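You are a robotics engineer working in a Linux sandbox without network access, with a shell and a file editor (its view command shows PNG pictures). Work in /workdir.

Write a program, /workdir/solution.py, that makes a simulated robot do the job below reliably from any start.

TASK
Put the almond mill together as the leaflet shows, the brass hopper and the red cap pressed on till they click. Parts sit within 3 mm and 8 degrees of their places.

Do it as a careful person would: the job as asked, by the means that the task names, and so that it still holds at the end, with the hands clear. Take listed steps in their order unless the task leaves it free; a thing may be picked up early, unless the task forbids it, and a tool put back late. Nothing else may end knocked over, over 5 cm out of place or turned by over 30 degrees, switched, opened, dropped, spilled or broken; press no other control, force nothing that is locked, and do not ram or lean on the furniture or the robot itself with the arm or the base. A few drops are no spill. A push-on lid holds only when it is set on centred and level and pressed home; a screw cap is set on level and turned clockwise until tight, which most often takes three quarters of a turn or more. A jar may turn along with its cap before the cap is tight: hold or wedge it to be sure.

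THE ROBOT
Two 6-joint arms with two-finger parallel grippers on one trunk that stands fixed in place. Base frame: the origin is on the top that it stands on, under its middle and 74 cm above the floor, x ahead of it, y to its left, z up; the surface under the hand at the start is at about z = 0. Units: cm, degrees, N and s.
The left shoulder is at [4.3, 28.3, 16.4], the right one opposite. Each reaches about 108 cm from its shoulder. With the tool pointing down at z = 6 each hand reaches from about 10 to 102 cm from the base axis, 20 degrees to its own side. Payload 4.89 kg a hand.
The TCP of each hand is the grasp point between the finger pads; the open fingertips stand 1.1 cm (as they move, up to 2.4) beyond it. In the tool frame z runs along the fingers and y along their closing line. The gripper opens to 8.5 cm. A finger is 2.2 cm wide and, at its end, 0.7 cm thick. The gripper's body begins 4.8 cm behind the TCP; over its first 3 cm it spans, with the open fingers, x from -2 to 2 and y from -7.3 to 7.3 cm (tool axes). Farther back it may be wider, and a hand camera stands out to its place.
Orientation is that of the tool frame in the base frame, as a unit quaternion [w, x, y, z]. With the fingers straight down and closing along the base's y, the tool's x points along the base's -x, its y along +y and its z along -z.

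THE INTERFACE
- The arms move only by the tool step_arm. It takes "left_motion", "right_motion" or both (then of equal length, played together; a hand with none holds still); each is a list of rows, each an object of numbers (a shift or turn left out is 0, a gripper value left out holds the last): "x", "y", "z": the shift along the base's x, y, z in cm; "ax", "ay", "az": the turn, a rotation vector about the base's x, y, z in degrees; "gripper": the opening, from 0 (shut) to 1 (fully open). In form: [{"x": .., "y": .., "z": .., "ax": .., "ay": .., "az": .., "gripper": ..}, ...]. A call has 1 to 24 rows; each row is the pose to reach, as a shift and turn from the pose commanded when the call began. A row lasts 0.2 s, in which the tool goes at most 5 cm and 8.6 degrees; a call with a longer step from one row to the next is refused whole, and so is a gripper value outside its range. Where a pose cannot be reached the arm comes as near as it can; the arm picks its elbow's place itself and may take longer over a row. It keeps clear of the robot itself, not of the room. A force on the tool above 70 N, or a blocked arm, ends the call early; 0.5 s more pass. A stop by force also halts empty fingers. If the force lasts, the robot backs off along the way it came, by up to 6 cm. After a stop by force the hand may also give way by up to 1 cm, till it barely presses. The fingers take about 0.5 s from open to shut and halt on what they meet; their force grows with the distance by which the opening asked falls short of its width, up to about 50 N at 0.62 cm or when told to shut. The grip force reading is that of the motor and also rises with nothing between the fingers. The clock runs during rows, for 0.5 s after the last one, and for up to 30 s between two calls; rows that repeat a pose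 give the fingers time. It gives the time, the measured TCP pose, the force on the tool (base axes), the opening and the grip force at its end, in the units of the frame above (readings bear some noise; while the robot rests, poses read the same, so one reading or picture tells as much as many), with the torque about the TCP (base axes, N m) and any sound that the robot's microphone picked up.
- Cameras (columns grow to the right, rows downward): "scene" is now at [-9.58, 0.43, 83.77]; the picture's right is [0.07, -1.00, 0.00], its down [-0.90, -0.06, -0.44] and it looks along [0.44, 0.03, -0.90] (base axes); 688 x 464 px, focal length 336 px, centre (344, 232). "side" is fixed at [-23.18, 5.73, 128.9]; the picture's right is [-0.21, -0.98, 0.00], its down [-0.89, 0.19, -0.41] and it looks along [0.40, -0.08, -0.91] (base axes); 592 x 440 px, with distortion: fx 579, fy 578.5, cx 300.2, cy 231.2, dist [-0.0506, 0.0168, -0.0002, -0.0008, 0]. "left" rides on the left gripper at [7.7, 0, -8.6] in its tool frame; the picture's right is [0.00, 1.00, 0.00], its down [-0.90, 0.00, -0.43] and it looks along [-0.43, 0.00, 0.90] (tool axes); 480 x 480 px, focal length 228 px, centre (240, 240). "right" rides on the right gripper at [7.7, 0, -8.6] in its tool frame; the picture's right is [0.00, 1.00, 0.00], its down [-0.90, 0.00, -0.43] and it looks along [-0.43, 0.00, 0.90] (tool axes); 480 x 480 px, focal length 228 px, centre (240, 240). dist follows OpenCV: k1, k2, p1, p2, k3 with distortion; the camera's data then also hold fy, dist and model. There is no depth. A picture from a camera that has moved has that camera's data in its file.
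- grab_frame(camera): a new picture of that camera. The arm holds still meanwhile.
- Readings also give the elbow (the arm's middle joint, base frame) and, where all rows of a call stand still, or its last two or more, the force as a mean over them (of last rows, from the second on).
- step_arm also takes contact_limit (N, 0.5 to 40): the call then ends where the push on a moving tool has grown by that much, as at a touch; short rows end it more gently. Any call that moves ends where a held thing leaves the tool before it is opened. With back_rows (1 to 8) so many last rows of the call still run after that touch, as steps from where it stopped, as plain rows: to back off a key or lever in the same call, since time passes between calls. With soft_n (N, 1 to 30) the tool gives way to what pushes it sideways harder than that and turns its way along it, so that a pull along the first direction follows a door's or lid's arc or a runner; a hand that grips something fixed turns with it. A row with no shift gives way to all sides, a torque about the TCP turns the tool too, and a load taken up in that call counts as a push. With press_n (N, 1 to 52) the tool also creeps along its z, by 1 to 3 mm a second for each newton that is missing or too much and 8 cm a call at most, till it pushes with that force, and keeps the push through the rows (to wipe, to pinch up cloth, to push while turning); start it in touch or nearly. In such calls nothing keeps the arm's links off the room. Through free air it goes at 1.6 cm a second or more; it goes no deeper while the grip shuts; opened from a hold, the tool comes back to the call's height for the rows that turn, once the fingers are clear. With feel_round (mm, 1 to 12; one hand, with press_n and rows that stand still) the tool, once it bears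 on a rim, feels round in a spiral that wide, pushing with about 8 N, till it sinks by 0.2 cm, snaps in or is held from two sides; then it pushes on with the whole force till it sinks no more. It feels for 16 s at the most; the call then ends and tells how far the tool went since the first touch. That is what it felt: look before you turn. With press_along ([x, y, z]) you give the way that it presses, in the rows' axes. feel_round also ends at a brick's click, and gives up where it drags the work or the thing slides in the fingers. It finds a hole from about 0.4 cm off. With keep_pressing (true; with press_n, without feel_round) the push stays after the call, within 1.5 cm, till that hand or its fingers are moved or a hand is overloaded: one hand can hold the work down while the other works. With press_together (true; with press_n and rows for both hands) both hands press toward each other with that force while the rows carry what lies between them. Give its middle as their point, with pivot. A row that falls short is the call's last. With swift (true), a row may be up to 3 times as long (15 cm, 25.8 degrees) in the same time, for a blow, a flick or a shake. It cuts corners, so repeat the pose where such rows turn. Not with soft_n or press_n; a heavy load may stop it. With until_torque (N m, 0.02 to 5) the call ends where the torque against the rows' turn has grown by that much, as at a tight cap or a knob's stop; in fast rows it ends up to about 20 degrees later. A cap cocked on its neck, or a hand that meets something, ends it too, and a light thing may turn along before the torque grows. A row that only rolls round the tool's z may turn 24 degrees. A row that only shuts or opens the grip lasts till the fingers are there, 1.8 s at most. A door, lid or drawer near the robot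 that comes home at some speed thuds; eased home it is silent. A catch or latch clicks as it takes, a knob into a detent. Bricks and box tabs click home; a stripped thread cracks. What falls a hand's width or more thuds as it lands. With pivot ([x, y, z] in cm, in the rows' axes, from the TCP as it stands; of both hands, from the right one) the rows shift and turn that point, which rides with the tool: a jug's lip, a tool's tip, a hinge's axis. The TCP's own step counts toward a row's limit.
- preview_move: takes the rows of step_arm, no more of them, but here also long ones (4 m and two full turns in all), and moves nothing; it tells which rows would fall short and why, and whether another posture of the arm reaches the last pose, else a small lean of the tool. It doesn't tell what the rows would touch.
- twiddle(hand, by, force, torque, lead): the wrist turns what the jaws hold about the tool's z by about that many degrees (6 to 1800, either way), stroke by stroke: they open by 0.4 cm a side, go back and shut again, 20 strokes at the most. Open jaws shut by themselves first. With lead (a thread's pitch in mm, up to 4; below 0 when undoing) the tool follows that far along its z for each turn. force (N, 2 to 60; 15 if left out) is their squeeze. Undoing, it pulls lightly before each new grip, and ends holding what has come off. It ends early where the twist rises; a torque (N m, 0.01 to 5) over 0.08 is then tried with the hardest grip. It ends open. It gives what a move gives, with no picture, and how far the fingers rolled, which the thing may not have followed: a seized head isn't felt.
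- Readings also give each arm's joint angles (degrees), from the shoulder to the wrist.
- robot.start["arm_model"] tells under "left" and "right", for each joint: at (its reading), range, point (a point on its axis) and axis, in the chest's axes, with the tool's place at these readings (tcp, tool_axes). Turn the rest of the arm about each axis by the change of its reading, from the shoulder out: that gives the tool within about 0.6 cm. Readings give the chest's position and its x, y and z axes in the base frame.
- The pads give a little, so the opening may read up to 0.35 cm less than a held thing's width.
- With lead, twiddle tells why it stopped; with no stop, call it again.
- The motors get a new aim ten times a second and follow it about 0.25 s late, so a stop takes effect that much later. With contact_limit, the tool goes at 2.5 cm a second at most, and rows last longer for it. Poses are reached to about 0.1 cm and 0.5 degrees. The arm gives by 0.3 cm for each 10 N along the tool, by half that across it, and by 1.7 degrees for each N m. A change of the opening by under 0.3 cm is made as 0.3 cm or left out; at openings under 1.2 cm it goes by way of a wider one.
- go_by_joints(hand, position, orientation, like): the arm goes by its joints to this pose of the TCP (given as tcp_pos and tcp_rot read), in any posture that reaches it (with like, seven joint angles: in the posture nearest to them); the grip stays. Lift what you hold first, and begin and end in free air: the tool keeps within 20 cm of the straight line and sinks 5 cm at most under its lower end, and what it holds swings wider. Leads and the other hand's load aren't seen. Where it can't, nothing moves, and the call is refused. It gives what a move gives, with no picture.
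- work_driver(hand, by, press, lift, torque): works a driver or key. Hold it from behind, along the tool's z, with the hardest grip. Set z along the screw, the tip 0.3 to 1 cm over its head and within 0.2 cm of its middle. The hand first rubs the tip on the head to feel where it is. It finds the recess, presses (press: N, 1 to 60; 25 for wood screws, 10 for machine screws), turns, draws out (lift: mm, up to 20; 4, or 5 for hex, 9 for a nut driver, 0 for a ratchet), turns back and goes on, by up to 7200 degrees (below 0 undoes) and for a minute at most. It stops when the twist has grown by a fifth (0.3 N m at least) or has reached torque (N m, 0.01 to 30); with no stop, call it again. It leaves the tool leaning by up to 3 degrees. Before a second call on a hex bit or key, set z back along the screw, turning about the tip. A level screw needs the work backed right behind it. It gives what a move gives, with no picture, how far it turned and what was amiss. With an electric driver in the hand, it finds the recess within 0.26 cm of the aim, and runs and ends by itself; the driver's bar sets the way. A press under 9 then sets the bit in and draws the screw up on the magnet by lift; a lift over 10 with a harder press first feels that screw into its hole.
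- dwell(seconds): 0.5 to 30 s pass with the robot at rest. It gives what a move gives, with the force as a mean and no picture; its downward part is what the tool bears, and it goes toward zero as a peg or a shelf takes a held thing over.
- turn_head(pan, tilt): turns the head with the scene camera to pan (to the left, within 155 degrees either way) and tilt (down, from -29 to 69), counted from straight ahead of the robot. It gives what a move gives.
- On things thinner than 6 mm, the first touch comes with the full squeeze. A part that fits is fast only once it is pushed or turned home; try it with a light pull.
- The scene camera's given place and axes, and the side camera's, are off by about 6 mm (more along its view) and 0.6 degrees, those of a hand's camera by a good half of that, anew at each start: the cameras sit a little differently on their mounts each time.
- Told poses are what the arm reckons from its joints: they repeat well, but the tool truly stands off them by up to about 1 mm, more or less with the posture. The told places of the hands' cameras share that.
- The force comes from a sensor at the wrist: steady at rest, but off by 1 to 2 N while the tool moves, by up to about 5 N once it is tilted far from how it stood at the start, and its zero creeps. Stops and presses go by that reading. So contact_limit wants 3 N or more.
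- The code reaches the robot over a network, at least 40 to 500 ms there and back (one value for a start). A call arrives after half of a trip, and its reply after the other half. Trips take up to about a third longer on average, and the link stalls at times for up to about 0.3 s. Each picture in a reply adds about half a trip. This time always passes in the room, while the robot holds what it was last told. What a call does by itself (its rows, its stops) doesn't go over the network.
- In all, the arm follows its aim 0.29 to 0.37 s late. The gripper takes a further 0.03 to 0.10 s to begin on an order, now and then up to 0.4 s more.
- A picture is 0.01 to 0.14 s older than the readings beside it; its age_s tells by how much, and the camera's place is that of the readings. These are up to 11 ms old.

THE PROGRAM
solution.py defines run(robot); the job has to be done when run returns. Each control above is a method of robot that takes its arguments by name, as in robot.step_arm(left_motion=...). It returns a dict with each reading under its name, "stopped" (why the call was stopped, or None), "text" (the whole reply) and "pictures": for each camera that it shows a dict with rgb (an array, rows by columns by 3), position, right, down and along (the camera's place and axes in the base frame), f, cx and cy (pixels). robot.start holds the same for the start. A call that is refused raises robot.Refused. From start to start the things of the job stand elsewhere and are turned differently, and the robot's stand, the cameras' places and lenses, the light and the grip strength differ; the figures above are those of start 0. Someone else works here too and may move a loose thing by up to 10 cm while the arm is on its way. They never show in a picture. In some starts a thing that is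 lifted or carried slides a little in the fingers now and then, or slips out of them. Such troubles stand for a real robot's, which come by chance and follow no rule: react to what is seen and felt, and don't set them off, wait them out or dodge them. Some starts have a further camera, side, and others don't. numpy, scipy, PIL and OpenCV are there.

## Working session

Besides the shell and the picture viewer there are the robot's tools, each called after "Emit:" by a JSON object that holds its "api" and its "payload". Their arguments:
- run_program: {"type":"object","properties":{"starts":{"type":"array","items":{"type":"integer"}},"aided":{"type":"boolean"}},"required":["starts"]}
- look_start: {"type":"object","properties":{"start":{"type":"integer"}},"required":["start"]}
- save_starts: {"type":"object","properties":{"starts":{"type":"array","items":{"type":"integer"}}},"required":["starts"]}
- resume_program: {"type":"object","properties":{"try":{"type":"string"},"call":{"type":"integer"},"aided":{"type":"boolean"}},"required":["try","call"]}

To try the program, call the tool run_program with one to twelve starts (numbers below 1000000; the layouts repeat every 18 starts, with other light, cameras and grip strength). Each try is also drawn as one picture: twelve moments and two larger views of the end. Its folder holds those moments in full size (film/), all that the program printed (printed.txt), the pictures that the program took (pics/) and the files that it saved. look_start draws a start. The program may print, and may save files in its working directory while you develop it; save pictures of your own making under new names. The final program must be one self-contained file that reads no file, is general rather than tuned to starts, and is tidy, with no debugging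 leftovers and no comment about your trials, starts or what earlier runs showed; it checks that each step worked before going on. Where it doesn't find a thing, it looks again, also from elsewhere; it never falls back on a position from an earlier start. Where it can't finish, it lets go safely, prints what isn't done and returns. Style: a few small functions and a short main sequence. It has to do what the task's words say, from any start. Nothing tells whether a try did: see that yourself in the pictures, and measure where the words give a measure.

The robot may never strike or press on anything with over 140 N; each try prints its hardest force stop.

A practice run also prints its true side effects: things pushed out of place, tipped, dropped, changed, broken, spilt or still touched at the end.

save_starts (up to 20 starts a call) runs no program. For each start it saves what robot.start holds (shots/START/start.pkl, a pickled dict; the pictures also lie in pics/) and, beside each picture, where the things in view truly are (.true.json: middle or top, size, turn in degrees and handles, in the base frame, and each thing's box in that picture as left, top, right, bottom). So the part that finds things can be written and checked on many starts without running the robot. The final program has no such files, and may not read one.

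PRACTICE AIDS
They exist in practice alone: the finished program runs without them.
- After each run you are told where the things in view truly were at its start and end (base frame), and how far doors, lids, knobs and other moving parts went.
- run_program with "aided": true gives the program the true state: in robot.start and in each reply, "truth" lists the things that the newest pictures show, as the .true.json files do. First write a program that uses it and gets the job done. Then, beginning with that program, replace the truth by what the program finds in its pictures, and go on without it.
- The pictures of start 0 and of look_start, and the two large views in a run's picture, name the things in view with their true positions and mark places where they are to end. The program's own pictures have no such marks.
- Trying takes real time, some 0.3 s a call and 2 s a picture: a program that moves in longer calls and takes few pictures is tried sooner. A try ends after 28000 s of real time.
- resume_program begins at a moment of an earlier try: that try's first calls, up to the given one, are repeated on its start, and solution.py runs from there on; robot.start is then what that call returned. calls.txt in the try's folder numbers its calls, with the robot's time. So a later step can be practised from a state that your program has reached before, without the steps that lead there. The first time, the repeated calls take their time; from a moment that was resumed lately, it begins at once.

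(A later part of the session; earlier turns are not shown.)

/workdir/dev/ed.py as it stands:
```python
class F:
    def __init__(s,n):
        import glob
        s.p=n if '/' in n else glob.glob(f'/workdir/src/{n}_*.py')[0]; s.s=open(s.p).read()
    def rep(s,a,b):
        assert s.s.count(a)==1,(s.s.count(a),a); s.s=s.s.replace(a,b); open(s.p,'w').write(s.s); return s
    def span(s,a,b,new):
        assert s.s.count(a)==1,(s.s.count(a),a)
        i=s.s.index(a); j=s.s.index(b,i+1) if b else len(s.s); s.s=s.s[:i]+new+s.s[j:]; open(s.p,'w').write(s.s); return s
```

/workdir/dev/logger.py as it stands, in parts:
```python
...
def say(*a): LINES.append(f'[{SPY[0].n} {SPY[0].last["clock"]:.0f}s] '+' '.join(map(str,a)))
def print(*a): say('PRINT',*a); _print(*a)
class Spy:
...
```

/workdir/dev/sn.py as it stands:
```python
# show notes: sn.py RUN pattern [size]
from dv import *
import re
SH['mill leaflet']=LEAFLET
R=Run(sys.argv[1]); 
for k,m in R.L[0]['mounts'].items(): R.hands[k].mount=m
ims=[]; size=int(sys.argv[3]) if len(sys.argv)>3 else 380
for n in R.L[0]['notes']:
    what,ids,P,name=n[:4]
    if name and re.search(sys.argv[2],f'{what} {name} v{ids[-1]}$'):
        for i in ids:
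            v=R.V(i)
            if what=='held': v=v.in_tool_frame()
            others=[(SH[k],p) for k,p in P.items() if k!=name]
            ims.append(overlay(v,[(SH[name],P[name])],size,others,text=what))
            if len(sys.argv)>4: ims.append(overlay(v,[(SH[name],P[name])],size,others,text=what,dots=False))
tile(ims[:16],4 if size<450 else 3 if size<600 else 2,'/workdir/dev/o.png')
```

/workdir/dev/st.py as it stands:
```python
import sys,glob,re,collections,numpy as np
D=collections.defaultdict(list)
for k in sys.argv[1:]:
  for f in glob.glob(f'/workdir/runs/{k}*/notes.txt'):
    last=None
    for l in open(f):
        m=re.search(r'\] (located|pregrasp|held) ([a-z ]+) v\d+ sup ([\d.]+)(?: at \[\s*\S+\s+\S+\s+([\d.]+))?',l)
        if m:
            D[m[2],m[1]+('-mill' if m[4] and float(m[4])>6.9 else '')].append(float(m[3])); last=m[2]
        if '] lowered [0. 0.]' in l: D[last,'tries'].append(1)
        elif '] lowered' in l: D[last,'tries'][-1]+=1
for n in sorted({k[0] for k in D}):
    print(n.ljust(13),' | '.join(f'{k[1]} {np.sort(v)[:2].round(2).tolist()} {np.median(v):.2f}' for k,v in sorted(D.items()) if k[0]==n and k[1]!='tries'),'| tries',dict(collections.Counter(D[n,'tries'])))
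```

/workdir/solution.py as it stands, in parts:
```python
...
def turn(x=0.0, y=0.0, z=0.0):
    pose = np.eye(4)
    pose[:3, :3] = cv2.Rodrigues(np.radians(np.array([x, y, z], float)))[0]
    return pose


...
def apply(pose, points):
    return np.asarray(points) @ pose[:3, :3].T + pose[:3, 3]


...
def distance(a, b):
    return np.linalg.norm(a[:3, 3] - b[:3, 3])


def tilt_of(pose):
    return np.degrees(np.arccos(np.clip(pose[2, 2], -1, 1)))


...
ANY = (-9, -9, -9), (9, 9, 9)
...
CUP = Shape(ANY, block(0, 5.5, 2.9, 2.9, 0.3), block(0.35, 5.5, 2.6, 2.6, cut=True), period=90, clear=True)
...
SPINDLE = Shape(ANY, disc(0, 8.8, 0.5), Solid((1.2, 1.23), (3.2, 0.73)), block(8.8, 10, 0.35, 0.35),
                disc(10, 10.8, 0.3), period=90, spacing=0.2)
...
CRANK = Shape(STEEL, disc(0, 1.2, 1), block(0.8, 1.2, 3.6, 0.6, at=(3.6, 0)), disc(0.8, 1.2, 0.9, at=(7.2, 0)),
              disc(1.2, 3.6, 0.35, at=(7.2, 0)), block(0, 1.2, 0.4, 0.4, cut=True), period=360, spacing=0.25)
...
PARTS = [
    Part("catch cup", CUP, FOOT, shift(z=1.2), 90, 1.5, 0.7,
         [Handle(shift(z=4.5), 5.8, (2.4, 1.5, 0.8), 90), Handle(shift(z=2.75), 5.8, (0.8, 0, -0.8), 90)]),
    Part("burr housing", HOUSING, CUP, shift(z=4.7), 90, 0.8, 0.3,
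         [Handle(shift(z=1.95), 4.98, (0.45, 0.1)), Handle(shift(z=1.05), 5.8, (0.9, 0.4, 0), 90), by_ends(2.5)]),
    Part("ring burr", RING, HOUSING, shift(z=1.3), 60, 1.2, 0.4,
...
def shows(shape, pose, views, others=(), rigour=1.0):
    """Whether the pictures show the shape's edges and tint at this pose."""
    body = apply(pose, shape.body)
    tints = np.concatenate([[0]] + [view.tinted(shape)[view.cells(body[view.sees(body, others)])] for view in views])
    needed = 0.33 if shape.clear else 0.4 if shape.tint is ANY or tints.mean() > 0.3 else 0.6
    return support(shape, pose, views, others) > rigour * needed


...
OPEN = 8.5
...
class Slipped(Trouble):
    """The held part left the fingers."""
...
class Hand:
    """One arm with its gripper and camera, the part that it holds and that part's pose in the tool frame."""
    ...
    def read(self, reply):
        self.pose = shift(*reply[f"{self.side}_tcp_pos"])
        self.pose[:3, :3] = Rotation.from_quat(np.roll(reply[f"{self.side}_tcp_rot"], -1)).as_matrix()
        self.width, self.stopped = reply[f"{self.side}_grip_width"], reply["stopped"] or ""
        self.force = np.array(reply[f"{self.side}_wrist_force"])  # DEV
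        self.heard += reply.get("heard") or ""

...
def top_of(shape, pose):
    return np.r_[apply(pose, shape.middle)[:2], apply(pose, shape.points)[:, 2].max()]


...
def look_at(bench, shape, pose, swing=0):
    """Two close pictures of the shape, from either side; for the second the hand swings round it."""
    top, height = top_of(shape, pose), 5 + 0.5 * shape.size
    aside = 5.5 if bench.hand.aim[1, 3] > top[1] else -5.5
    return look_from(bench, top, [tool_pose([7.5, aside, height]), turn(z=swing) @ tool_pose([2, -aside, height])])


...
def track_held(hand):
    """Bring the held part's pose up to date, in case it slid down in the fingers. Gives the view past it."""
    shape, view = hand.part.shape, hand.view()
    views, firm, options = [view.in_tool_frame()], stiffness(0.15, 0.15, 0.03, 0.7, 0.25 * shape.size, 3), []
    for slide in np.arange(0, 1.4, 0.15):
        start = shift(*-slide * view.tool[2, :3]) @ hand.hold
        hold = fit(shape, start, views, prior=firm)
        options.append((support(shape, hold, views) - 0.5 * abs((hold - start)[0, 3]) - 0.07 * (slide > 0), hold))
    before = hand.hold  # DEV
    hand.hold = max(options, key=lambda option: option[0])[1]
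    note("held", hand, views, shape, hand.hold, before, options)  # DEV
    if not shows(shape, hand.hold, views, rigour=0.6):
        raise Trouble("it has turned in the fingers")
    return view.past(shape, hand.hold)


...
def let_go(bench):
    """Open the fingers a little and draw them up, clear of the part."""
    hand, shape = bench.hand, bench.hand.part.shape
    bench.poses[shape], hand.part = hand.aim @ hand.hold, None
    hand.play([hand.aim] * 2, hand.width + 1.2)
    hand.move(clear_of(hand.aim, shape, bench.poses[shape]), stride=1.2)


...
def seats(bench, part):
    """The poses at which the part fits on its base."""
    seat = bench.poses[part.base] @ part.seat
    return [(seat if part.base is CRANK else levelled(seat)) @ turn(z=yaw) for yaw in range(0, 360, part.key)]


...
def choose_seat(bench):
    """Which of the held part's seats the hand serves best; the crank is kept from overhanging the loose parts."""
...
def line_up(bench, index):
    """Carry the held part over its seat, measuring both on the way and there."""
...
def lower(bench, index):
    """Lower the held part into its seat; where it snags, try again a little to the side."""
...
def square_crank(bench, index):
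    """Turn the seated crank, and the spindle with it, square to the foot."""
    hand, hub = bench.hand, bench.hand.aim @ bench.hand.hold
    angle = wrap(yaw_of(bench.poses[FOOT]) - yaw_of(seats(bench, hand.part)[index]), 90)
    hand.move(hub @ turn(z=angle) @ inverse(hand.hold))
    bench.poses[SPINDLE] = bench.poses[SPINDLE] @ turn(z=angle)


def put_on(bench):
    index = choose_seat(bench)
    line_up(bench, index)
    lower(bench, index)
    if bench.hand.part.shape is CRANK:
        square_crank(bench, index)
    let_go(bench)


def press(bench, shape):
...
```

```bash
cd /workdir; sed -i "s/elif '] lowered' in l:/elif '] lowered' in l and D[last,'tries']:/" dev/st.py; ./py st.py 014 016; grep -h "EVENT stopped" runs/016*/notes.txt | cut -c1-130 | head -3;  grep -h "PRINT" runs/016*/notes.txt | cut -c1-100 | grep -v "put together"; grep -v preview runs/016_start14/notes.txt | grep "hopper \|EVENT\|put down" | grep -v "lid" | cut -c1-170
```

```text
burr housing  held [0.52, 0.54] 0.67 | located [0.71, 0.72] 0.74 | located-mill [0.73, 0.74] 0.76 | pregrasp [0.08, 0.1] 0.69 | tries {1: 16}
burr spindle  held [0.38, 0.39] 0.54 | located [0.49, 0.51] 0.55 | located-mill [0.42, 0.45] 0.46 | pregrasp [0.44, 0.47] 0.51 | pregrasp-mill [0.46] 0.46 | tries {1: 17}
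catch cup     held [0.4, 0.4] 0.52 | located [0.24, 0.29] 0.55 | pregrasp [0.13, 0.18] 0.53 | tries {1: 9, 3: 1, 4: 3, 5: 1, 6: 1, 11: 1}
hopper        held [0.55, 0.56] 0.66 | located [0.6, 0.66] 0.69 | located-mill [0.65, 0.69] 0.72 | pregrasp [0.62, 0.63] 0.69 | tries {1: 12, 2: 1, 4: 1, 6: 1}
hopper lid    held [0.56, 0.58] 0.61 | located [0.72, 0.73] 0.80 | located-mill [0.67, 0.71] 0.74 | pregrasp [0.44, 0.55] 0.71 | tries {1: 14, 3: 1}
mill crank    held [0.53, 0.55] 0.61 | located [0.59, 0.59] 0.65 | located-mill [0.62, 0.65] 0.70 | pregrasp [0.52, 0.52] 0.62 | tries {1: 14, 2: 1}
ring burr     held [0.63, 0.66] 0.70 | located [0.73, 0.74] 0.78 | located-mill [0.69, 0.7] 0.73 | pregrasp [0.7, 0.72] 0.77 | tries {1: 16}
spindle cap   held [0.42, 0.44] 0.59 | located [0.45, 0.54] 0.69 | located-mill [0.61, 0.61] 0.69 | pregrasp [0.09, 0.39] 0.60 | pregrasp-mill [0.56, 0.63] 0.63 | tries {1: 14, 3: 1, 5: 1, 4: 1}
wooden grip   held [0.59, 0.59] 0.71 | located [0.63, 0.69] 0.77 | located-mill [0.66, 0.66] 0.75 | pregrasp [0.37, 0.53] 0.70 | tries {3: 6, 2: 2, 4: 1, 5: 1, 1: 1}
[191 400s] EVENT stopped in row 5 (right hand): the held thing left the tool; the comma {'at': [26.58, 6.24, 16.68]}
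[165 294s] EVENT stopped in row 5 (right hand): the held thing left the tool; the comma {'at': [41.49, 0.34, 16.62]}
[195 344s] EVENT stopped in row 5 (right hand): the held thing left the tool; the comma {'at': [39.27, -5.05, 16.47]}
[72 157s] PRINT burr housing: it is no longer there
[173 354s] PRINT hopper: it slipped out of the fingers
[234 447s] PRINT burr spindle: it is nowhere to be seen
[234 447s] PRINT Stopped: the burr spindle could not be put on. Not done: burr spindle, hopper, hopp
[165 342s] located hopper v54 sup 0.70 at [ 42.3 -15.2   4.1] err [ 0.12  0.04 -0.02] tilt 0/0
[168 345s] pregrasp hopper v55 sup 0.72 at [ 42.3 -15.2   4.1] err [ 0.12  0.04 -0.04] tilt 0/0 lean 0 yaw 8 tcp [0.   0.   4.67] open 8.1 handle 0
[173 354s] EVENT stopped in row 4 (right hand): the held thing left the tool; the comma {'at': [38.21, -6.35, 16.69]}
[177 359s] not recognised hopper v57 sup 0.21 at [40.6 -8.9  6.3] err [-1.83  3.29  2.42] tilt 123/21
[189 378s] located hopper v63 sup 0.66 at [ 42.5 -12.2   3.9] err [ 0.09 -0.01 -0.03] tilt 20/21
[192 382s] pregrasp hopper v64 sup 0.71 at [ 42.5 -12.2   3.9] err [ 0.11  0.02 -0.05] tilt 20/21 lean 0 yaw 8 tcp [0.   0.   4.67] open 8.1 handle 0
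[198 393s] held hopper v65 sup 0.70 sc 0.60/0.60 change [-0.05  0.02  0.15  0.12  1.61  0.05]  err [ 0.18  0.16 -0.14] tilt 2/1
[200 395s] held hopper v66 sup 0.70 sc 0.69/0.51 change [ 0.02 -0.01 -0.    0.13  0.23  0.13]  err [ 0.21  0.13 -0.12] tilt 0/1
[205 406s] held hopper v67 sup 0.57 sc 0.57/0.39 change [-0.   -0.01  0.    0.08  0.03  0.11]  err [ 0.2   0.11 -0.09] tilt 0/1
[209 412s] held hopper v68 sup 0.57 sc 0.56/0.39 change [-0.02  0.   -0.    0.05 -0.34 -0.09]  err [ 0.25  0.15 -0.17] tilt 0/1
[213 417s] held hopper v69 sup 0.57 sc 0.56/0.40 change [ 0.01 -0.    0.   -0.04  0.07 -0.06]  err [ 0.16  0.12 -0.07] tilt 0/1
[222 431s] located hopper v71 sup 0.73 at [28.8 -0.2 10.4] err [ 0.06  0.01 -0.02] tilt 0/0
[222 431s] seated? hopper [ 0.01  0.02 -0.   -0.07 -0.35 -2.28] 189/188 [-0.01  0.04 -0.04 -0.   -0.02 -1.19]
[227 446s] EVENT  {'heard': 'snap', 'at': [28.78, 0.25, 15.29]}
[247 476s] tracked 0.66 hopper v76 sup 0.77 at [28.8 -0.3 10.4] err [0.05 0.04 0.05] tilt 0/0
[280 542s] put down at [ 25.3  -15.18   5.64] tool tilt 5 part 5 w 0.79 F [-0.3  0.2  0.8] touch
[363 692s] EVENT  {'heard': 'snap', 'at': [29.0, -0.21, 20.01]}
[384 725s] EVENT stopped in row 8 (right hand): the force on the tool changed by as muc {'heard': 'pop', 'at': [36.18, 1.45, 21.45]}
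[385 726s] EVENT  {'heard': 'snap', 'at': [36.13, 1.47, 21.89]}
```

```bash
cd /workdir; for f in runs/016_start{0,8,9,10,12,14,17}; do echo $f; awk '/held wooden grip/{g=1} g&&/tracked|lowered|heard/' $f/notes.txt | sed 's/^[^]]*] //; s/stopped in.*{/{/; s/ w 2.*F/ F/' | cut -c1-120; done | head -50; echo; for f in runs/016*; do awk '/housing v/{exit} /lowered/{printf "%s ", $0}' $f/notes.txt | sed 's/\[[0-9]* [0-9]*s\] lowered//g; s/ w [0-9.]* F [^]]*\]\( touch\)\?//g; s/short//g' | cut -c1-260; echo; done
```

```text
runs/016_start0
tracked 0.63 mill crank v89 sup 0.66 at [23.   5.9 16.4] err [-0.05 -0.01 -0.15] tilt 3/3 dyaw -1
lowered [0. 0.] short 2.38 F [-0.1  0.3  1.6] touch
lowered [-0.04  0.04] short 2.26 F [0.5 0.2 0.5] touch
lowered [ 0.01 -0.08] short 2.37 F [-0.3 -0.1  1.2] touch
lowered [0.06 0.08] short 2.38 F [0.2 0.2 0.4] touch
lowered [-0.11 -0.02] short 0.15 F [ 0.7 -0.6  1.1] 
runs/016_start8
tracked 0.65 mill crank v84 sup 0.72 at [32.4 -1.6 16.4] err [-0.06  0.08 -0.12] tilt 3/3 dyaw 0
lowered [0. 0.] short 2.25 F [ 0.1 -0.1  0.5] touch
lowered [-0.04  0.04] short 0.15 F [ 0.3 -0.2  1.1] 
runs/016_start9
tracked 0.68 mill crank v80 sup 0.73 at [35.1  0.7 16.3] err [ 0.14 -0.04 -0.19] tilt 3/3 dyaw -0
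lowered [0. 0.] short 0.15 F [1.  0.6 1.9] 
runs/016_start10
tracked 0.64 mill crank v77 sup 0.63 at [41.   4.1 16.4] err [ 0.04  0.11 -0.11] tilt 3/3 dyaw 0
lowered [0. 0.] short 2.19 F [-0.1  0.1  0. ] touch
lowered [-0.04  0.04] short 0.15 F [-0.2  0.1  0.8] 
runs/016_start12
tracked 0.66 mill crank v88 sup 0.71 at [43.1 -4.1 16.4] err [ 0.11 -0.01 -0.11] tilt 3/3 dyaw 0
EVENT {'heard': 'pop', 'at': [46.82, -3.19, 21.45]}
lowered [0. 0.] short 2.18 F [-0.5  0.6 -0.1] touch
EVENT  {'heard': 'snap', 'at': [46.8, -3.19, 21.93]}
lowered [-0.04  0.04] short 2.29 F [0.6 1.2 1.3] touch
lowered [ 0.01 -0.08] short 0.15 F [0.3 0.8 0.3] 
runs/016_start14
tracked 0.71 mill crank v110 sup 0.74 at [32.5  0.6 16.4] err [ 0.14  0.01 -0.09] tilt 3/3 dyaw 0
EVENT {'heard': 'pop', 'at': [36.18, 1.45, 21.45]}
lowered [0. 0.] short 2.17 F [0.  0.6 0.6] touch
EVENT  {'heard': 'snap', 'at': [36.13, 1.47, 21.89]}
lowered [-0.04  0.04] short 2.26 F [0.5 0.9 2.1] touch
lowered [ 0.01 -0.08] short 2.22 F [-0.1  1.   1.5] touch
lowered [0.06 0.08] short 0.15 F [0.  0.9 0.8] 
runs/016_start17
tracked 0.57 mill crank v80 sup 0.68 at [45.7  1.7 16.4] err [ 0.08  0.1  -0.13] tilt 3/3 dyaw -0
lowered [0. 0.] short 2.28 F [ 2.6 -0.4  1.8] touch
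lowered [-0.04  0.04] short 2.22 F [1.7 0.1 0.2] touch
lowered [ 0.01 -0.08] short 0.15 F [2.1 0.3 0.9] 

 [0. 0.]  1.16  [-0.04  0.04]  0.93  [ 0.01 -0.08]  1.18  [0.06 0.08]  0.05 

 [0. 0.]  -0.03 

 [0. 0.]  1.12  [-0.04  0.04]  1.21  [ 0.01 -0.08]  1.19  [0.06 0.08]  0.68 

 [0. 0.]  0.04 

 [0. 0.]  1.16  [-0.04  0.04]  1.16  [ 0.01 -0.08]  1.10  [0.06 0.08]  1.17  [-0.11 -0.02]  1.19  [ 0.1  -0.07]  1.11  [-0.04  0.13]  1.24  [-0.07 -0.13]  1.15  [0.15 0.05]  1.32  [-0.15  0.06]  1.21  [ 0.07 -0.16]  0.62 

 [0. 0.]  0.13 

 [0. 0.]  1.23  [-0.04  0.04]  1.24  [ 0.01 -0.08]  1.18  [0.06 0.08]  1.09  [-0.11 -0.02]  1.24  [ 0.1  -0.07]  -0.01 

 [0. 0.]  0.09 
```

```bash
cd /workdir; for f in runs/0*/notes.txt; do grep -B3 "PRINT.*slipped" $f | grep -v preview | grep "pregrasp\|EVENT\|slipped\|held " | sed 's/err.*//; s/stopped in row \([0-9]*\).*{/row \1 {/' | cut -c1-90 | tr '\n' ' ' | sed 's/out of the fingers /\n/g'; done | cut -c1-250
```

```text
[86 176s] pregrasp ring burr v29 sup 0.73 at [34.6 12.8  2.1]  [89 182s] EVENT row 6 {"left joints allow a turn about the tool's z of": [170.0, -170.0]} [89 182s] PRINT ring burr: it slipped 
[36 87s] pregrasp catch cup v15 sup 0.53 at [42.8 31.4  3.8]  [41 95s] EVENT row 6 {'heard': 'thud', 'at': [42.82, 31.43, 19.49]} [41 95s] PRINT catch cup: it slipped 
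[73 145s] pregrasp burr housing v25 sup 0.67 at [26.8 23.5  2.3]  [78 155s] EVENT row 11 {'at': [44.12, 5.8, 12.84]} [78 155s] PRINT burr housing: it slipped 
[168 345s] pregrasp hopper v55 sup 0.72 at [ 42.3 -15.2   4.1]  [173 354s] EVENT row 4 {'at': [38.21, -6.35, 16.69]} [173 354s] PRINT hopper: it slipped 
```

```bash
cd /workdir; cat > dev/e3.py <<'EOF'
from ed import F
F('f').rep('np.arange(0, 1.4, 0.15)','np.arange(0, min(3, shape.high[2]), 0.15)') \
 .rep('''    top, height = top_of(shape, pose), 5 + 0.5 * shape.size
''','''    top, height = top_of(shape, pose), 5 + 0.6 * np.linalg.norm(np.ptp(apply(pose, shape.points)[:, :2], axis=0))
''')
F('c').rep('''    needed = 0.33 if shape.clear else 0.4 if shape.tint is ANY or tints.mean() > 0.3 else 0.6
''','''    faint = shape is CUP or shape is SPINDLE and tilt_of(pose) < 30
    needed = 0.33 if faint else 0.4 if tints.mean() > 0.3 else 0.6
''')
F('g').rep('''def put_on(bench):
    index = choose_seat(bench)
    line_up(bench, index)
    lower(bench, index)
    if bench.hand.part.shape is CRANK:
        square_crank(bench, index)
    let_go(bench)
''','''def put_on(bench):
    part, index = bench.hand.part, choose_seat(bench)
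    line_up(bench, index)
    lower(bench, index)
    if part.shape is CRANK:
        square_crank(bench, index)
    let_go(bench)
    bench.poses[part.shape] = seats(bench, part)[index] @ turn(y=part.sag)
''')
EOF
./py e3.py; cat > dev/harness.py <<'EOF'

# ---- practice only: let go of parts in mid-carry, to exercise the finding of fallen parts
RNG=np.random.default_rng(); PLAN={p.name:RNG.uniform(2,32) for p in PARTS if RNG.random()<DROP_P.get(p.name.split()[-1],DROP_P['*'])}
_play=Hand.play
def play(s,poses,opening=None,**o):
    if s.part and s.part.name in PLAN and not o and opening is None:
        run=np.cumsum([distance(a,b) for a,b in zip([s.aim]+poses,poses)])
        if run[-1]>PLAN[s.part.name] or sys._getframe(2).f_code.co_name=='lower':
            k=min(int(np.searchsorted(run,PLAN.pop(s.part.name))),len(poses)-1,20); batch=(poses+[poses[-1]]*2)[:k+2]
            rows=s.rows(batch); R=rows[s.side+'_motion']
            for r in R[k:]: r['gripper']=min(1,(s.width+1.0)/OPEN)
            s.read(s.robot.step_arm(**rows)); s.aim=s.pose; say('DROP',s.part.name,s.aim[:3,3]); s.part=None; _play(s,[s.aim],0)
            raise Slipped('practice drop')
        PLAN[s.part.name]-=run[-1]
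    return _play(s,poses,opening,**o)
Hand.play=play
EOF
cat > build.sh <<'EOF'
#!/bin/sh
cd /workdir
if [ "$1" = final ]; then cat src/[a-g]_*.py | grep -v '# DEV' > solution.py
else cat src/[a-g]_*.py dev/logger.py | grep -v '^from [a-g]_.*# DEV' > solution.py
  if [ "$1" = drop ]; then echo "DROP_P=$2" >> solution.py; cat dev/harness.py >> solution.py; fi
fi
python3 -c "import solution" && wc -l solution.py
EOF
sed -i "s/^def print(\*a): say('PRINT',\*a); _print(\*a)/def print(*a): say('PRINT',*a); str(a[0]).startswith(('Stop','The','Trace')) and _print(*a)/" dev/logger.py
./build.sh drop "{'*':0.6}"
```

```text
1444 solution.py
```

Emit:
{"api": "run_program", "payload": {"starts": [16,2,3,11,13,7], "aided": true}}

```text
start 16: the program ran to its end; ended at 913 s after 495 calls; force stops 0; side effects: none; picture: runs/017_start16/film.png
truly, at the start (base frame, cm): mill foot middle [37.9, 5.7, 1.4], turned 2.0 degrees; catch cup middle [41.7, 38.1, 3.8], turned 123.0 degrees; burr housing middle [26.0, 18.3, 2.3], turned -154.0 degrees; ring burr middle [38.6, 16.0, 1.8], turned -142.0 degrees; burr spindle middle [38.0, 23.0, 6.6], turned -90.0 degrees; hopper lid middle [22.5, -10.8, 2.0], turned 123.0 degrees; mill crank middle [19.9, -24.1, 2.2], turned -134.0 degrees; wooden grip middle [30.2, -26.6, 2.8], turned -4.0 degrees; hopper middle [42.0, -12.5, 4.1], turned -94.0 degrees; spindle cap middle [31.1, -20.2, 1.8], turned -24.0 degrees; mill leaflet middle [56.9, 7.0, 13.3], turned -89.0 degrees; crank board middle [31.9, -16.7, 1.0], turned -89.0 degrees; mill parts board middle [32.0, 28.5, 1.2], turned -90.0 degrees; napkin middle [33.6, -48.8, 3.2], its own corners [[34.8, -41.5, 0.0], [39.9, -49.2, 0.4], [32.7, -56.8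, 0.1], [29.3, -49.5, 3.5]], 19% lying open
truly, at the end (base frame, cm): mill foot middle [37.9, 5.7, 1.4], turned 3.0 degrees; catch cup middle [38.0, 5.7, 4.0], turned 92.0 degrees; burr housing middle [37.9, 5.6, 7.2], turned -178.0 degrees; ring burr middle [37.9, 5.6, 8.3], turned -119.0 degrees; burr spindle middle [37.9, 5.6, 11.4], turned -92.0 degrees; hopper lid middle [37.9, 5.6, 13.8], turned 134.0 degrees; mill crank middle [37.8, 1.9, 16.5], turned -92.0 degrees; wooden grip middle [37.7, -1.8, 17.5], turned -3.0 degrees; hopper middle [37.9, 5.6, 10.3], turned 97.0 degrees; spindle cap middle [37.9, 5.5, 16.9], turned -34.0 degrees; napkin middle [33.6, -48.8, 3.2], its own corners [[34.8, -41.5, 0.0], [39.9, -49.2, 0.4], [32.7, -56.8, 0.1], [29.3, -49.5, 3.5]], 19% lying open; mill parts board middle [32.0, 28.4, 1.2], turned -90.0 degrees; crank board middle [32.0, -16.6, 1.0], turned -90.0 degrees
The mill is put together.

start 2: the program ran to its end; ended at 798 s after 501 calls; force stops 0; side effects: none; picture: runs/017_start2/film.png
truly, at the start (base frame, cm): mill foot middle [34.7, 1.2, 1.4], turned 73.0 degrees; catch cup middle [43.7, 32.2, 3.5], turned 6.0 degrees; burr housing middle [21.6, 29.1, 2.3], turned 170.0 degrees; ring burr middle [29.7, 32.9, 2.1], turned 40.0 degrees; burr spindle middle [35.2, 18.5, 6.6], turned -96.0 degrees; hopper lid middle [19.2, -31.6, 1.6], turned 39.0 degrees; mill crank middle [30.5, -22.0, 2.5], turned 149.0 degrees; wooden grip middle [25.9, -10.3, 2.8], turned 66.0 degrees; hopper middle [40.1, -11.8, 4.1], turned -180.0 degrees; spindle cap middle [42.2, -33.9, 0.8], turned -39.0 degrees; mill leaflet middle [57.2, -1.3, 13.3], turned -90.0 degrees; mill parts board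 middle [29.7, 24.6, 1.2], turned -96.0 degrees; crank board middle [32.0, -21.5, 1.0], turned -90.0 degrees
truly, at the end (base frame, cm): mill foot middle [34.7, 1.2, 1.4], turned 73.0 degrees; catch cup middle [34.8, 1.2, 4.0], turned -17.0 degrees; burr housing middle [34.7, 1.2, 7.2], turned 163.0 degrees; ring burr middle [34.7, 1.3, 8.3], turned 43.0 degrees; burr spindle middle [34.7, 1.3, 11.4], turned -106.0 degrees; hopper lid middle [34.7, 1.3, 13.8], turned 158.0 degrees; mill crank middle [31.1, 2.3, 16.5], turned 164.0 degrees; wooden grip middle [27.5, 3.4, 17.5], turned -143.0 degrees; hopper middle [34.7, 1.2, 10.3], turned 97.0 degrees; spindle cap middle [34.6, 1.3, 16.9], turned -62.0 degrees; napkin middle [33.6, -53.8, 3.2], its own corners [[34.8, -46.5, 0.0], [39.9, -54.2, 0.4], [32.7, -61.8, 0.1], [29.3, -54.5, 3.5]], 19% lying open; mill parts board middle [29.7, 24.5, 1.2], turned -96.0 degrees; crank board middle [32.0, -21.5, 1.0], turned -90.0 degrees
The mill is put together.

start 3: the program ran to its end; ended at 507 s after 248 calls; force stops 0; side effects: none; picture: runs/017_start3/film.png
truly, at the start (base frame, cm): mill foot middle [35.6, 0.5, 1.4], turned -20.0 degrees; catch cup middle [46.6, 32.7, 3.8], turned 12.0 degrees; burr housing middle [32.9, 31.1, 2.3], turned -164.0 degrees; ring burr middle [24.6, 21.2, 1.8], turned -116.0 degrees; burr spindle middle [43.6, 22.3, 6.6], turned -85.0 degrees; hopper lid middle [24.5, -32.4, 1.6], turned 44.0 degrees; mill crank middle [49.9, -29.0, 1.5], turned -95.0 degrees; wooden grip middle [37.3, -26.0, 2.8], turned -160.0 degrees; hopper middle [33.2, -16.8, 4.1], turned 10.0 degrees; spindle cap middle [52.3, -20.2, 0.8], turned 161.0 degrees; mill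 leaflet middle [62.4, 2.1, 13.3], turned -92.0 degrees; crank board middle [37.0, -21.5, 1.0], turned -90.0 degrees; mill parts board middle [37.1, 27.2, 1.2], turned -85.0 degrees
truly, at the end (base frame, cm): mill foot middle [35.6, 0.5, 1.4], turned -20.0 degrees; catch cup middle [35.6, 0.5, 4.0], turned -19.0 degrees; burr housing middle [35.6, 0.5, 7.2], turned 161.0 degrees; ring burr middle [35.6, 0.5, 8.3], turned -79.0 degrees; burr spindle middle [45.7, -9.2, 0.9], turned -105.0 degrees; hopper lid middle [24.5, -32.4, 1.6], turned 44.0 degrees; mill crank middle [49.9, -29.0, 1.5], turned -95.0 degrees; wooden grip middle [37.3, -26.0, 2.8], turned -160.0 degrees; hopper middle [33.2, -16.8, 4.1], turned 10.0 degrees; spindle cap middle [52.3, -20.2, 0.8], turned 161.0 degrees; napkin middle [38.6, -53.8, 3.2], its own corners [[39.8, -46.5, 0.0], [44.9, -54.2, 0.4], [37.7, -61.8, 0.1], [34.3, -54.5, 3.5]], 19% lying open; mill parts board middle [37.2, 27.2, 1.2], turned -85.0 degrees; crank board middle [37.0, -21.5, 1.0], turned -90.0 degrees
Stopped: the burr spindle could not be put on. Not done: burr spindle, hopper, hopper lid, mill crank, spindle cap, wooden grip

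start 11: the program ran to its end; ended at 1015 s after 626 calls; force stops 0; side effects: none; picture: runs/017_start11/film.png
truly, at the start (base frame, cm): mill foot middle [32.5, 4.4, 1.4], turned 101.0 degrees; catch cup middle [21.9, 40.7, 3.6], turned -30.0 degrees; burr housing middle [23.3, 30.6, 2.3], turned -157.0 degrees; ring burr middle [30.0, 16.1, 1.7], turned -23.0 degrees; burr spindle middle [38.9, 24.0, 6.6], turned -86.0 degrees; hopper lid middle [21.8, -20.4, 2.0], turned 59.0 degrees; mill crank middle [40.7, -12.9, 2.5], turned -147.0 degrees; wooden grip middle [42.3, -20.6, 2.8], turned -44.0 degrees; hopper middle [32.7, -25.7, 4.1], turned -80.0 degrees; spindle cap middle [15.9, -12.0, 0.8], turned -166.0 degrees; mill leaflet middle [57.6, 2.5, 13.3], turned -92.0 degrees; crank board middle [32.2, -18.0, 1.0], turned -82.0 degrees; mill parts board middle [32.5, 29.0, 1.2], turned -86.0 degrees; napkin middle [33.6, -48.8, 3.2], its own corners [[34.8, -41.5, 0.0], [39.9, -49.2, 0.4], [32.7, -56.8, 0.1], [29.3, -49.5, 3.5]], 19% lying open
truly, at the end (base frame, cm): mill foot middle [32.5, 4.4, 1.4], turned 101.0 degrees; catch cup middle [32.4, 4.4, 4.0], turned 11.0 degrees; burr housing middle [32.4, 4.4, 7.2], turned -169.0 degrees; ring burr middle [32.4, 4.4, 8.3], turned 11.0 degrees; burr spindle middle [32.4, 4.3, 11.4], turned -82.0 degrees; hopper lid middle [32.4, 4.3, 13.8], turned 70.0 degrees; mill crank middle [32.9, 0.7, 16.5], turned -82.0 degrees; wooden grip middle [33.4, -3.0, 17.5], turned -61.0 degrees; hopper middle [32.4, 4.4, 10.3], turned -74.0 degrees; spindle cap middle [32.4, 4.2, 16.9], turned -43.0 degrees; napkin middle [33.6, -48.8, 3.2], its own corners [[34.8, -41.5, 0.0], [39.9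, -49.2, 0.4], [32.7, -56.8, 0.1], [29.3, -49.5, 3.5]], 19% lying open; mill parts board middle [32.5, 29.1, 1.2], turned -86.0 degrees; crank board middle [32.5, -17.5, 1.0], turned -82.0 degrees
The mill is put together.

start 13: the program ran to its end; ended at 1542 s after 962 calls; force stops 0; side effects: none; picture: runs/017_start13/film.png
truly, at the start (base frame, cm): mill foot middle [32.8, 4.9, 1.4], turned -93.0 degrees; catch cup middle [32.5, 17.1, 3.8], turned -81.0 degrees; burr housing middle [18.7, 20.4, 2.0], turned -35.0 degrees; ring burr middle [42.8, 16.8, 1.8], turned 48.0 degrees; burr spindle middle [38.0, 23.0, 6.6], turned -90.0 degrees; hopper lid middle [28.6, -17.1, 2.0], turned 176.0 degrees; mill crank middle [26.8, -27.8, 2.2], turned -75.0 degrees; wooden grip middle [17.4, -15.6, 1.2], turned -136.0 degrees; hopper middle [39.2, -7.3, 4.1], turned -179.0 degrees; spindle cap middle [32.1, -3.8, 0.9], turned 180.0 degrees; mill leaflet middle [57.0, 6.0, 13.3], turned -90.0 degrees; mill parts board middle [32.0, 28.5, 1.2], turned -90.0 degrees; crank board middle [32.0, -16.5, 1.0], turned -90.0 degrees
truly, at the end (base frame, cm): mill foot middle [32.8, 4.9, 1.4], turned -93.0 degrees; catch cup middle [32.8, 4.9, 4.0], turned -93.0 degrees; burr housing middle [32.7, 4.9, 7.1], turned 177.0 degrees; ring burr middle [32.8, 4.9, 8.3], turned -3.0 degrees; burr spindle middle [32.7, 5.0, 11.4], turned -90.0 degrees; hopper lid middle [32.8, 5.0, 13.8], turned 167.0 degrees; mill crank middle [32.7, 8.7, 16.5], turned 91.0 degrees; wooden grip middle [32.7, 12.4, 17.5], turned -135.0 degrees; hopper middle [32.7, 4.9, 10.3], turned -173.0 degrees; spindle cap middle [32.8, 5.1, 16.9], turned 147.0 degrees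; napkin middle [33.6, -48.8, 3.2], its own corners [[34.8, -41.5, 0.0], [39.9, -49.2, 0.4], [32.7, -56.8, 0.1], [29.3, -49.5, 3.5]], 19% lying open; mill parts board middle [32.0, 28.5, 1.2], turned -90.0 degrees; crank board middle [32.0, -16.5, 1.0], turned -90.0 degrees
The mill is put together.

start 7: the program ran to its end; ended at 2559 s after 1667 calls; force stops 0; side effects: none; picture: runs/017_start7/film.png
truly, at the start (base frame, cm): mill foot middle [30.1, -3.5, 1.4], turned -100.0 degrees; catch cup middle [22.1, 20.8, 3.8], turned -23.0 degrees; burr housing middle [21.8, 30.6, 2.1], turned -47.0 degrees; ring burr middle [30.1, 15.9, 2.1], turned 74.0 degrees; burr spindle middle [38.0, 13.0, 6.6], turned -90.0 degrees; hopper lid middle [37.0, -35.8, 2.0], turned 16.0 degrees; mill crank middle [26.0, -30.1, 2.8], turned -90.0 degrees; wooden grip middle [40.9, -29.1, 2.8], turned -169.0 degrees; hopper middle [26.8, -19.0, 4.1], turned -83.0 degrees; spindle cap middle [27.3, -37.2, 1.8], turned 59.0 degrees; mill leaflet middle [55.5, -8.6, 13.3], turned -90.0 degrees; mill parts board middle [32.0, 18.5, 1.2], turned -90.0 degrees; crank board middle [32.0, -26.5, 1.0], turned -90.0 degrees
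truly, at the end (base frame, cm): mill foot middle [30.1, -3.5, 1.4], turned -100.0 degrees; catch cup middle [30.3, -3.6, 4.1], turned 34.0 degrees; burr housing middle [37.8, 24.2, 2.3], turned 132.0 degrees; ring burr middle [30.1, 15.9, 2.1], turned 74.0 degrees; burr spindle middle [38.0, 12.9, 6.6], turned -90.0 degrees; hopper lid middle [37.0, -35.8, 2.0], turned 16.0 degrees; mill crank middle [26.0, -30.1, 2.8], turned -90.0 degrees; wooden grip middle [40.9, -29.1, 2.8], turned -169.0 degrees; hopper middle [26.8, -19.0, 4.1], turned -83.0 degrees; spindle cap middle [27.3, -37.2, 1.8], turned 59.0 degrees; napkin middle [33.6, -58.8, 3.2], its own corners [[34.8, -51.5, 0.0], [39.9, -59.2, 0.4], [32.7, -66.8, 0.1], [29.3, -59.5, 3.5]], 19% lying open; crank board middle [32.0, -26.5, 1.0], turned -90.0 degrees; mill parts board middle [32.0, 18.4, 1.2], turned -90.0 degrees; mill leaflet middle [55.6, -8.6, 13.3], turned -90.0 degrees
Stopped: the burr housing could not be put on. Not done: burr housing, ring burr, burr spindle, hopper, hopper lid, mill crank, spindle cap, wooden grip
```

```bash
cd /workdir; cat > dev/ev.sh <<'EOF'
#!/bin/sh
# ev.sh RUN [regex]: short event log
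grep -v preview /workdir/runs/$1/notes.txt | grep -E "${2:-DROP|PRINT|located|not rec|put down|pregrasp|stock}" | sed 's/ [0-9]*s\]/]/; s/walls \[[^]]*\] [0-9.]*//; s/  */ /g; s/\[ /[/g; s/ w [0-9.]* F .*//; s/burr housing/housing/; s/burr spindle/spindle/; s/catch cup/cup/; s/spindle cap/cap/; s/wooden grip/grip/; s/mill crank/crank/; s/hopper lid/lid/; s/ring burr/ring/; s/pregrasp \([a-z]*\) \(v[0-9]* sup [0-9.]*\).*lean/pre \1 \2 lean/' | cut -c1-140
EOF
chmod +x dev/ev.sh; dev/ev.sh 017_start7 'DROP|PRINT|located|not rec|put down|pregrasp|stock|seated|tracked' | head -22; echo; dev/ev.sh 017_start3 | tail -16
```

```text
[29] stock cup 0.43 housing 0.71 burr 0.73 spindle 0.55 hopper 0.62 lid 0.67 crank 0.72 cap 0.68 grip 0.68
[33] located cup v14 sup 0.44 at [22.2 20.7 3.8] err [0.1 -0.13 -0.03] tilt 0/0 dyaw 0
[36] pre cup v15 sup 0.48 lean 0 yaw -23 tcp [0. 0. 4.05] open 8.2 handle 0
[42] DROP cup [36.14 -4.78 9.55]
[43] PRINT cup: practice drop
[48] located cup v17 sup 0.34 at [38.1 -4.9 3. ] err [-4.63 0.13 0.07] tilt 90/90 dyaw 21
[51] pre cup v18 sup 0.17 lean 50 yaw -10 tcp [0. -0.57 4.52] open 8.2 handle 0
[51] PRINT cup: it is no longer there
[55] located cup v20 sup 0.32 at [37.8 -4.9 3.1] err [-4.86 0.08 0.17] tilt 90/90 dyaw 29
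[58] pre cup v21 sup 0.21 lean 70 yaw -2 tcp [-0.42 0. 4.65] open 8.2 handle 0
[58] PRINT cup: it is no longer there
[62] not recognised cup v23 sup 0.27 at [38.1 -4.2 6.2] err [-4.62 0.75 3.27] tilt 101/90 dyaw 31
[70] stock cup MISSING housing 0.70 burr 0.71 spindle 0.58 hopper 0.49 lid 0.00 crank 0.00 cap 0.00 grip 0.00
[78] not recognised cup v29 sup 0.22 at [63.2 30.1 6. ] err [20.53 35.1 3.11] tilt 78/90 dyaw -24
[86] not recognised cup v31 sup 0.20 at [63.8 49.8 6.5] err [21.13 54.79 3.6 ] tilt 115/90 dyaw -17
[94] not recognised cup v33 sup 0.32 at [16.7 20.5 3.4] err [-26. 25.55 0.51] tilt 81/90 dyaw -38
[105] stock cup 0.43 housing 0.00 burr 0.74 spindle 0.48 hopper 0.59 lid 0.66 crank 0.69 cap 0.67 grip 0.66
[109] located cup v39 sup 0.37 at [43.1 -4.9 3. ] err [0.41 0.09 0.09] tilt 5/90 dyaw 30
[112] pre cup v40 sup 0.27 lean 0 yaw -1 tcp [0. 0. 4.05] open 8.2 handle 0
[112] PRINT cup: it is no longer there
[116] located cup v42 sup 0.38 at [43.1 -4.7 3. ] err [0.42 0.25 0.08] tilt 5/90 dyaw 31
[119] pre cup v43 sup 0.26 lean 0 yaw 0 tcp [0. -0. 4.05] open 8.2 handle 0

[218] PRINT spindle: the fingers did not close on it
[223] located spindle v76 sup 0.57 at [45.7 -9.2 0.8] err [-0.02 0.01 -0.06] tilt 95/95 dyaw 9
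[223] PRINT spindle: there is no room to grip it
[227] located spindle v78 sup 0.56 at [45.7 -9.2 0.9] err [0.01 0.01 -0.02] tilt 95/95 dyaw -33
[227] PRINT spindle: there is no room to grip it
[231] located spindle v80 sup 0.57 at [45.7 -9.2 0.9] err [0.02 0.01 -0.03] tilt 95/95 dyaw -26
[231] PRINT spindle: there is no room to grip it
[235] located spindle v82 sup 0.55 at [45.7 -9.2 0.9] err [0.02 0. -0.02] tilt 95/95 dyaw 13
[235] PRINT spindle: there is no room to grip it
[239] located spindle v84 sup 0.55 at [45.7 -9.2 0.9] err [0. 0. -0.] tilt 95/95 dyaw -39
[239] PRINT spindle: there is no room to grip it
[243] located spindle v86 sup 0.59 at [45.7 -9.2 0.8] err [0. 0.03 -0.06] tilt 96/95 dyaw 5
[243] PRINT spindle: there is no room to grip it
[247] located spindle v88 sup 0.54 at [45.7 -9.2 0.8] err [-0.03 0.01 -0.08] tilt 95/95 dyaw 4
[247] PRINT spindle: there is no room to grip it
[247] PRINT Stopped: the spindle could not be put on. Not done: burr spindle, hopper, lid, crank, cap, grip
```

```bash
cd /workdir; dev/ev.sh 017_start7 'DROP|PRINT|located|not rec|put down|pregrasp|stock|seated|tracked|held cat' | sed -n 25,40p;  echo; dev/ev.sh 017_start3 'DROP|PRINT|located|not rec|put down|pregrasp|stock|gripped' | sed -n '/DROP spindle/,/\[223/p' | head -30; ./py sn.py 017_start7 'located catch cup v(17|39)' 420 raw
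```

```text
[126] pre cup v46 sup 0.30 lean 0 yaw -1 tcp [0. -0. 4.05] open 8.2 handle 0
[133] held cup v47 sup 0.24 sc 0.14/0.16 change [0.01 0.07 0.9 -0.2 -2.09 1.3 ] err [0.24 0.02 -0.89] tilt 2/95 dyaw 6
[137] held cup v48 sup 0.32 sc 0.31/0.20 change [0.02 -0.1 -0.01 -0.2 -0.24 -1.51] err [0.2 -0.02 -0.85] tilt 0/97 dyaw 4
[137] tracked 0.66 mill foot v48 sup 0.66 at [30.2 -3.4 1.4] err [0.06 0.09 -0. ] tilt 0/0 dyaw 0
[142] held cup v49 sup 0.28 sc 0.28/0.20 change [-0. 0.09 0. 0.1 -0.81 0.9 ] err [0.15 0.03 -0.95] tilt 1/97 dyaw -2
[146] held cup v50 sup 0.28 sc 0.28/0.18 change [-0. 0.03 0. -0.13 -0.35 0.16] err [0.1 0.04 -0.9 ] tilt 1/98 dyaw 0
[154] located cup v52 sup 0.44 at [30.4 -3.4 3.9] err [0.27 0.06 -0.2 ] tilt 1/90 dyaw 30
[154] seated? cup [0.16 -0.01 0.01 -0.16 0.2 0.32] 213/172 [0.26 -0.02 -0.11 -0.25 -0.69 -0.03]
[159] located housing v54 sup 0.74 at [21.9 30.5 2.1] err [0.09 -0.09 0.02] tilt 15/15 dyaw -1
[162] pre housing v55 sup 0.72 lean 20 yaw -20 tcp [-0.6 -0.34 3.84] open 7.4 handle 0
[167] DROP housing [32.65 7.62 11.68]
[168] PRINT housing: practice drop
[174] not recognised housing v57 sup 0.24 at [31.1 10.1 2.9] err [2.63 -1.36 -0.25] tilt 90/26 dyaw -17
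[182] stock housing 0.68 burr 0.70 spindle 0.61 hopper 0.52 lid 0.00 crank 0.00 cap 0.00 grip 0.00
[186] located housing v63 sup 0.69 at [28.6 11.4 3.3] err [0.09 -0.07 0.06] tilt 26/26 dyaw -0
[189] pre housing v64 sup 0.67 lean 0 yaw -3 tcp [0. 0. 3.61] open 7.4 handle 0

[173] DROP spindle [35.61 0.56 20.21]
[174] PRINT spindle: practice drop
[179] not recognised spindle v57 sup 0.29 at [35.7 1.2 11.6] err [-10.02 10.34 10.73] tilt 154/95 dyaw 8
[187] stock spindle 0.46 hopper 0.52 lid 0.00 crank 0.58 cap 0.66 grip 0.50
[192] located spindle v63 sup 0.54 at [45.7 -9.2 0.9] err [0.01 -0.06 -0.02] tilt 95/95 dyaw 13
[192] PRINT spindle: there is no room to grip it
[196] located spindle v65 sup 0.55 at [45.7 -9.1 0.8] err [-0.02 -0.04 -0.07] tilt 96/95 dyaw -1
[196] PRINT spindle: there is no room to grip it
[200] located spindle v67 sup 0.57 at [45.7 -9.2 0.8] err [-0.01 -0.06 -0.06] tilt 95/95 dyaw -9
[200] PRINT spindle: there is no room to grip it
[204] located spindle v69 sup 0.57 at [45.7 -9.2 0.9] err [-0. -0.05 -0.03] tilt 95/95 dyaw -33
[204] PRINT spindle: there is no room to grip it
[208] located spindle v71 sup 0.56 at [45.7 -9.1 0.9] err [0.01 -0.04 -0.01] tilt 95/95 dyaw 32
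[208] PRINT spindle: there is no room to grip it
[212] located spindle v73 sup 0.56 at [45.7 -9.1 0.9] err [-0. -0.03 0.01] tilt 94/95 dyaw 10
[215] pre spindle v74 sup 0.52 lean 90 yaw -10 tcp [-2.21 1.27 6.85] open 1.7 handle 0
[217] gripped
[218] PRINT spindle: the fingers did not close on it
[223] located spindle v76 sup 0.57 at [45.7 -9.2 0.8] err [-0.02 0.01 -0.06] tilt 95/95 dyaw 9
```

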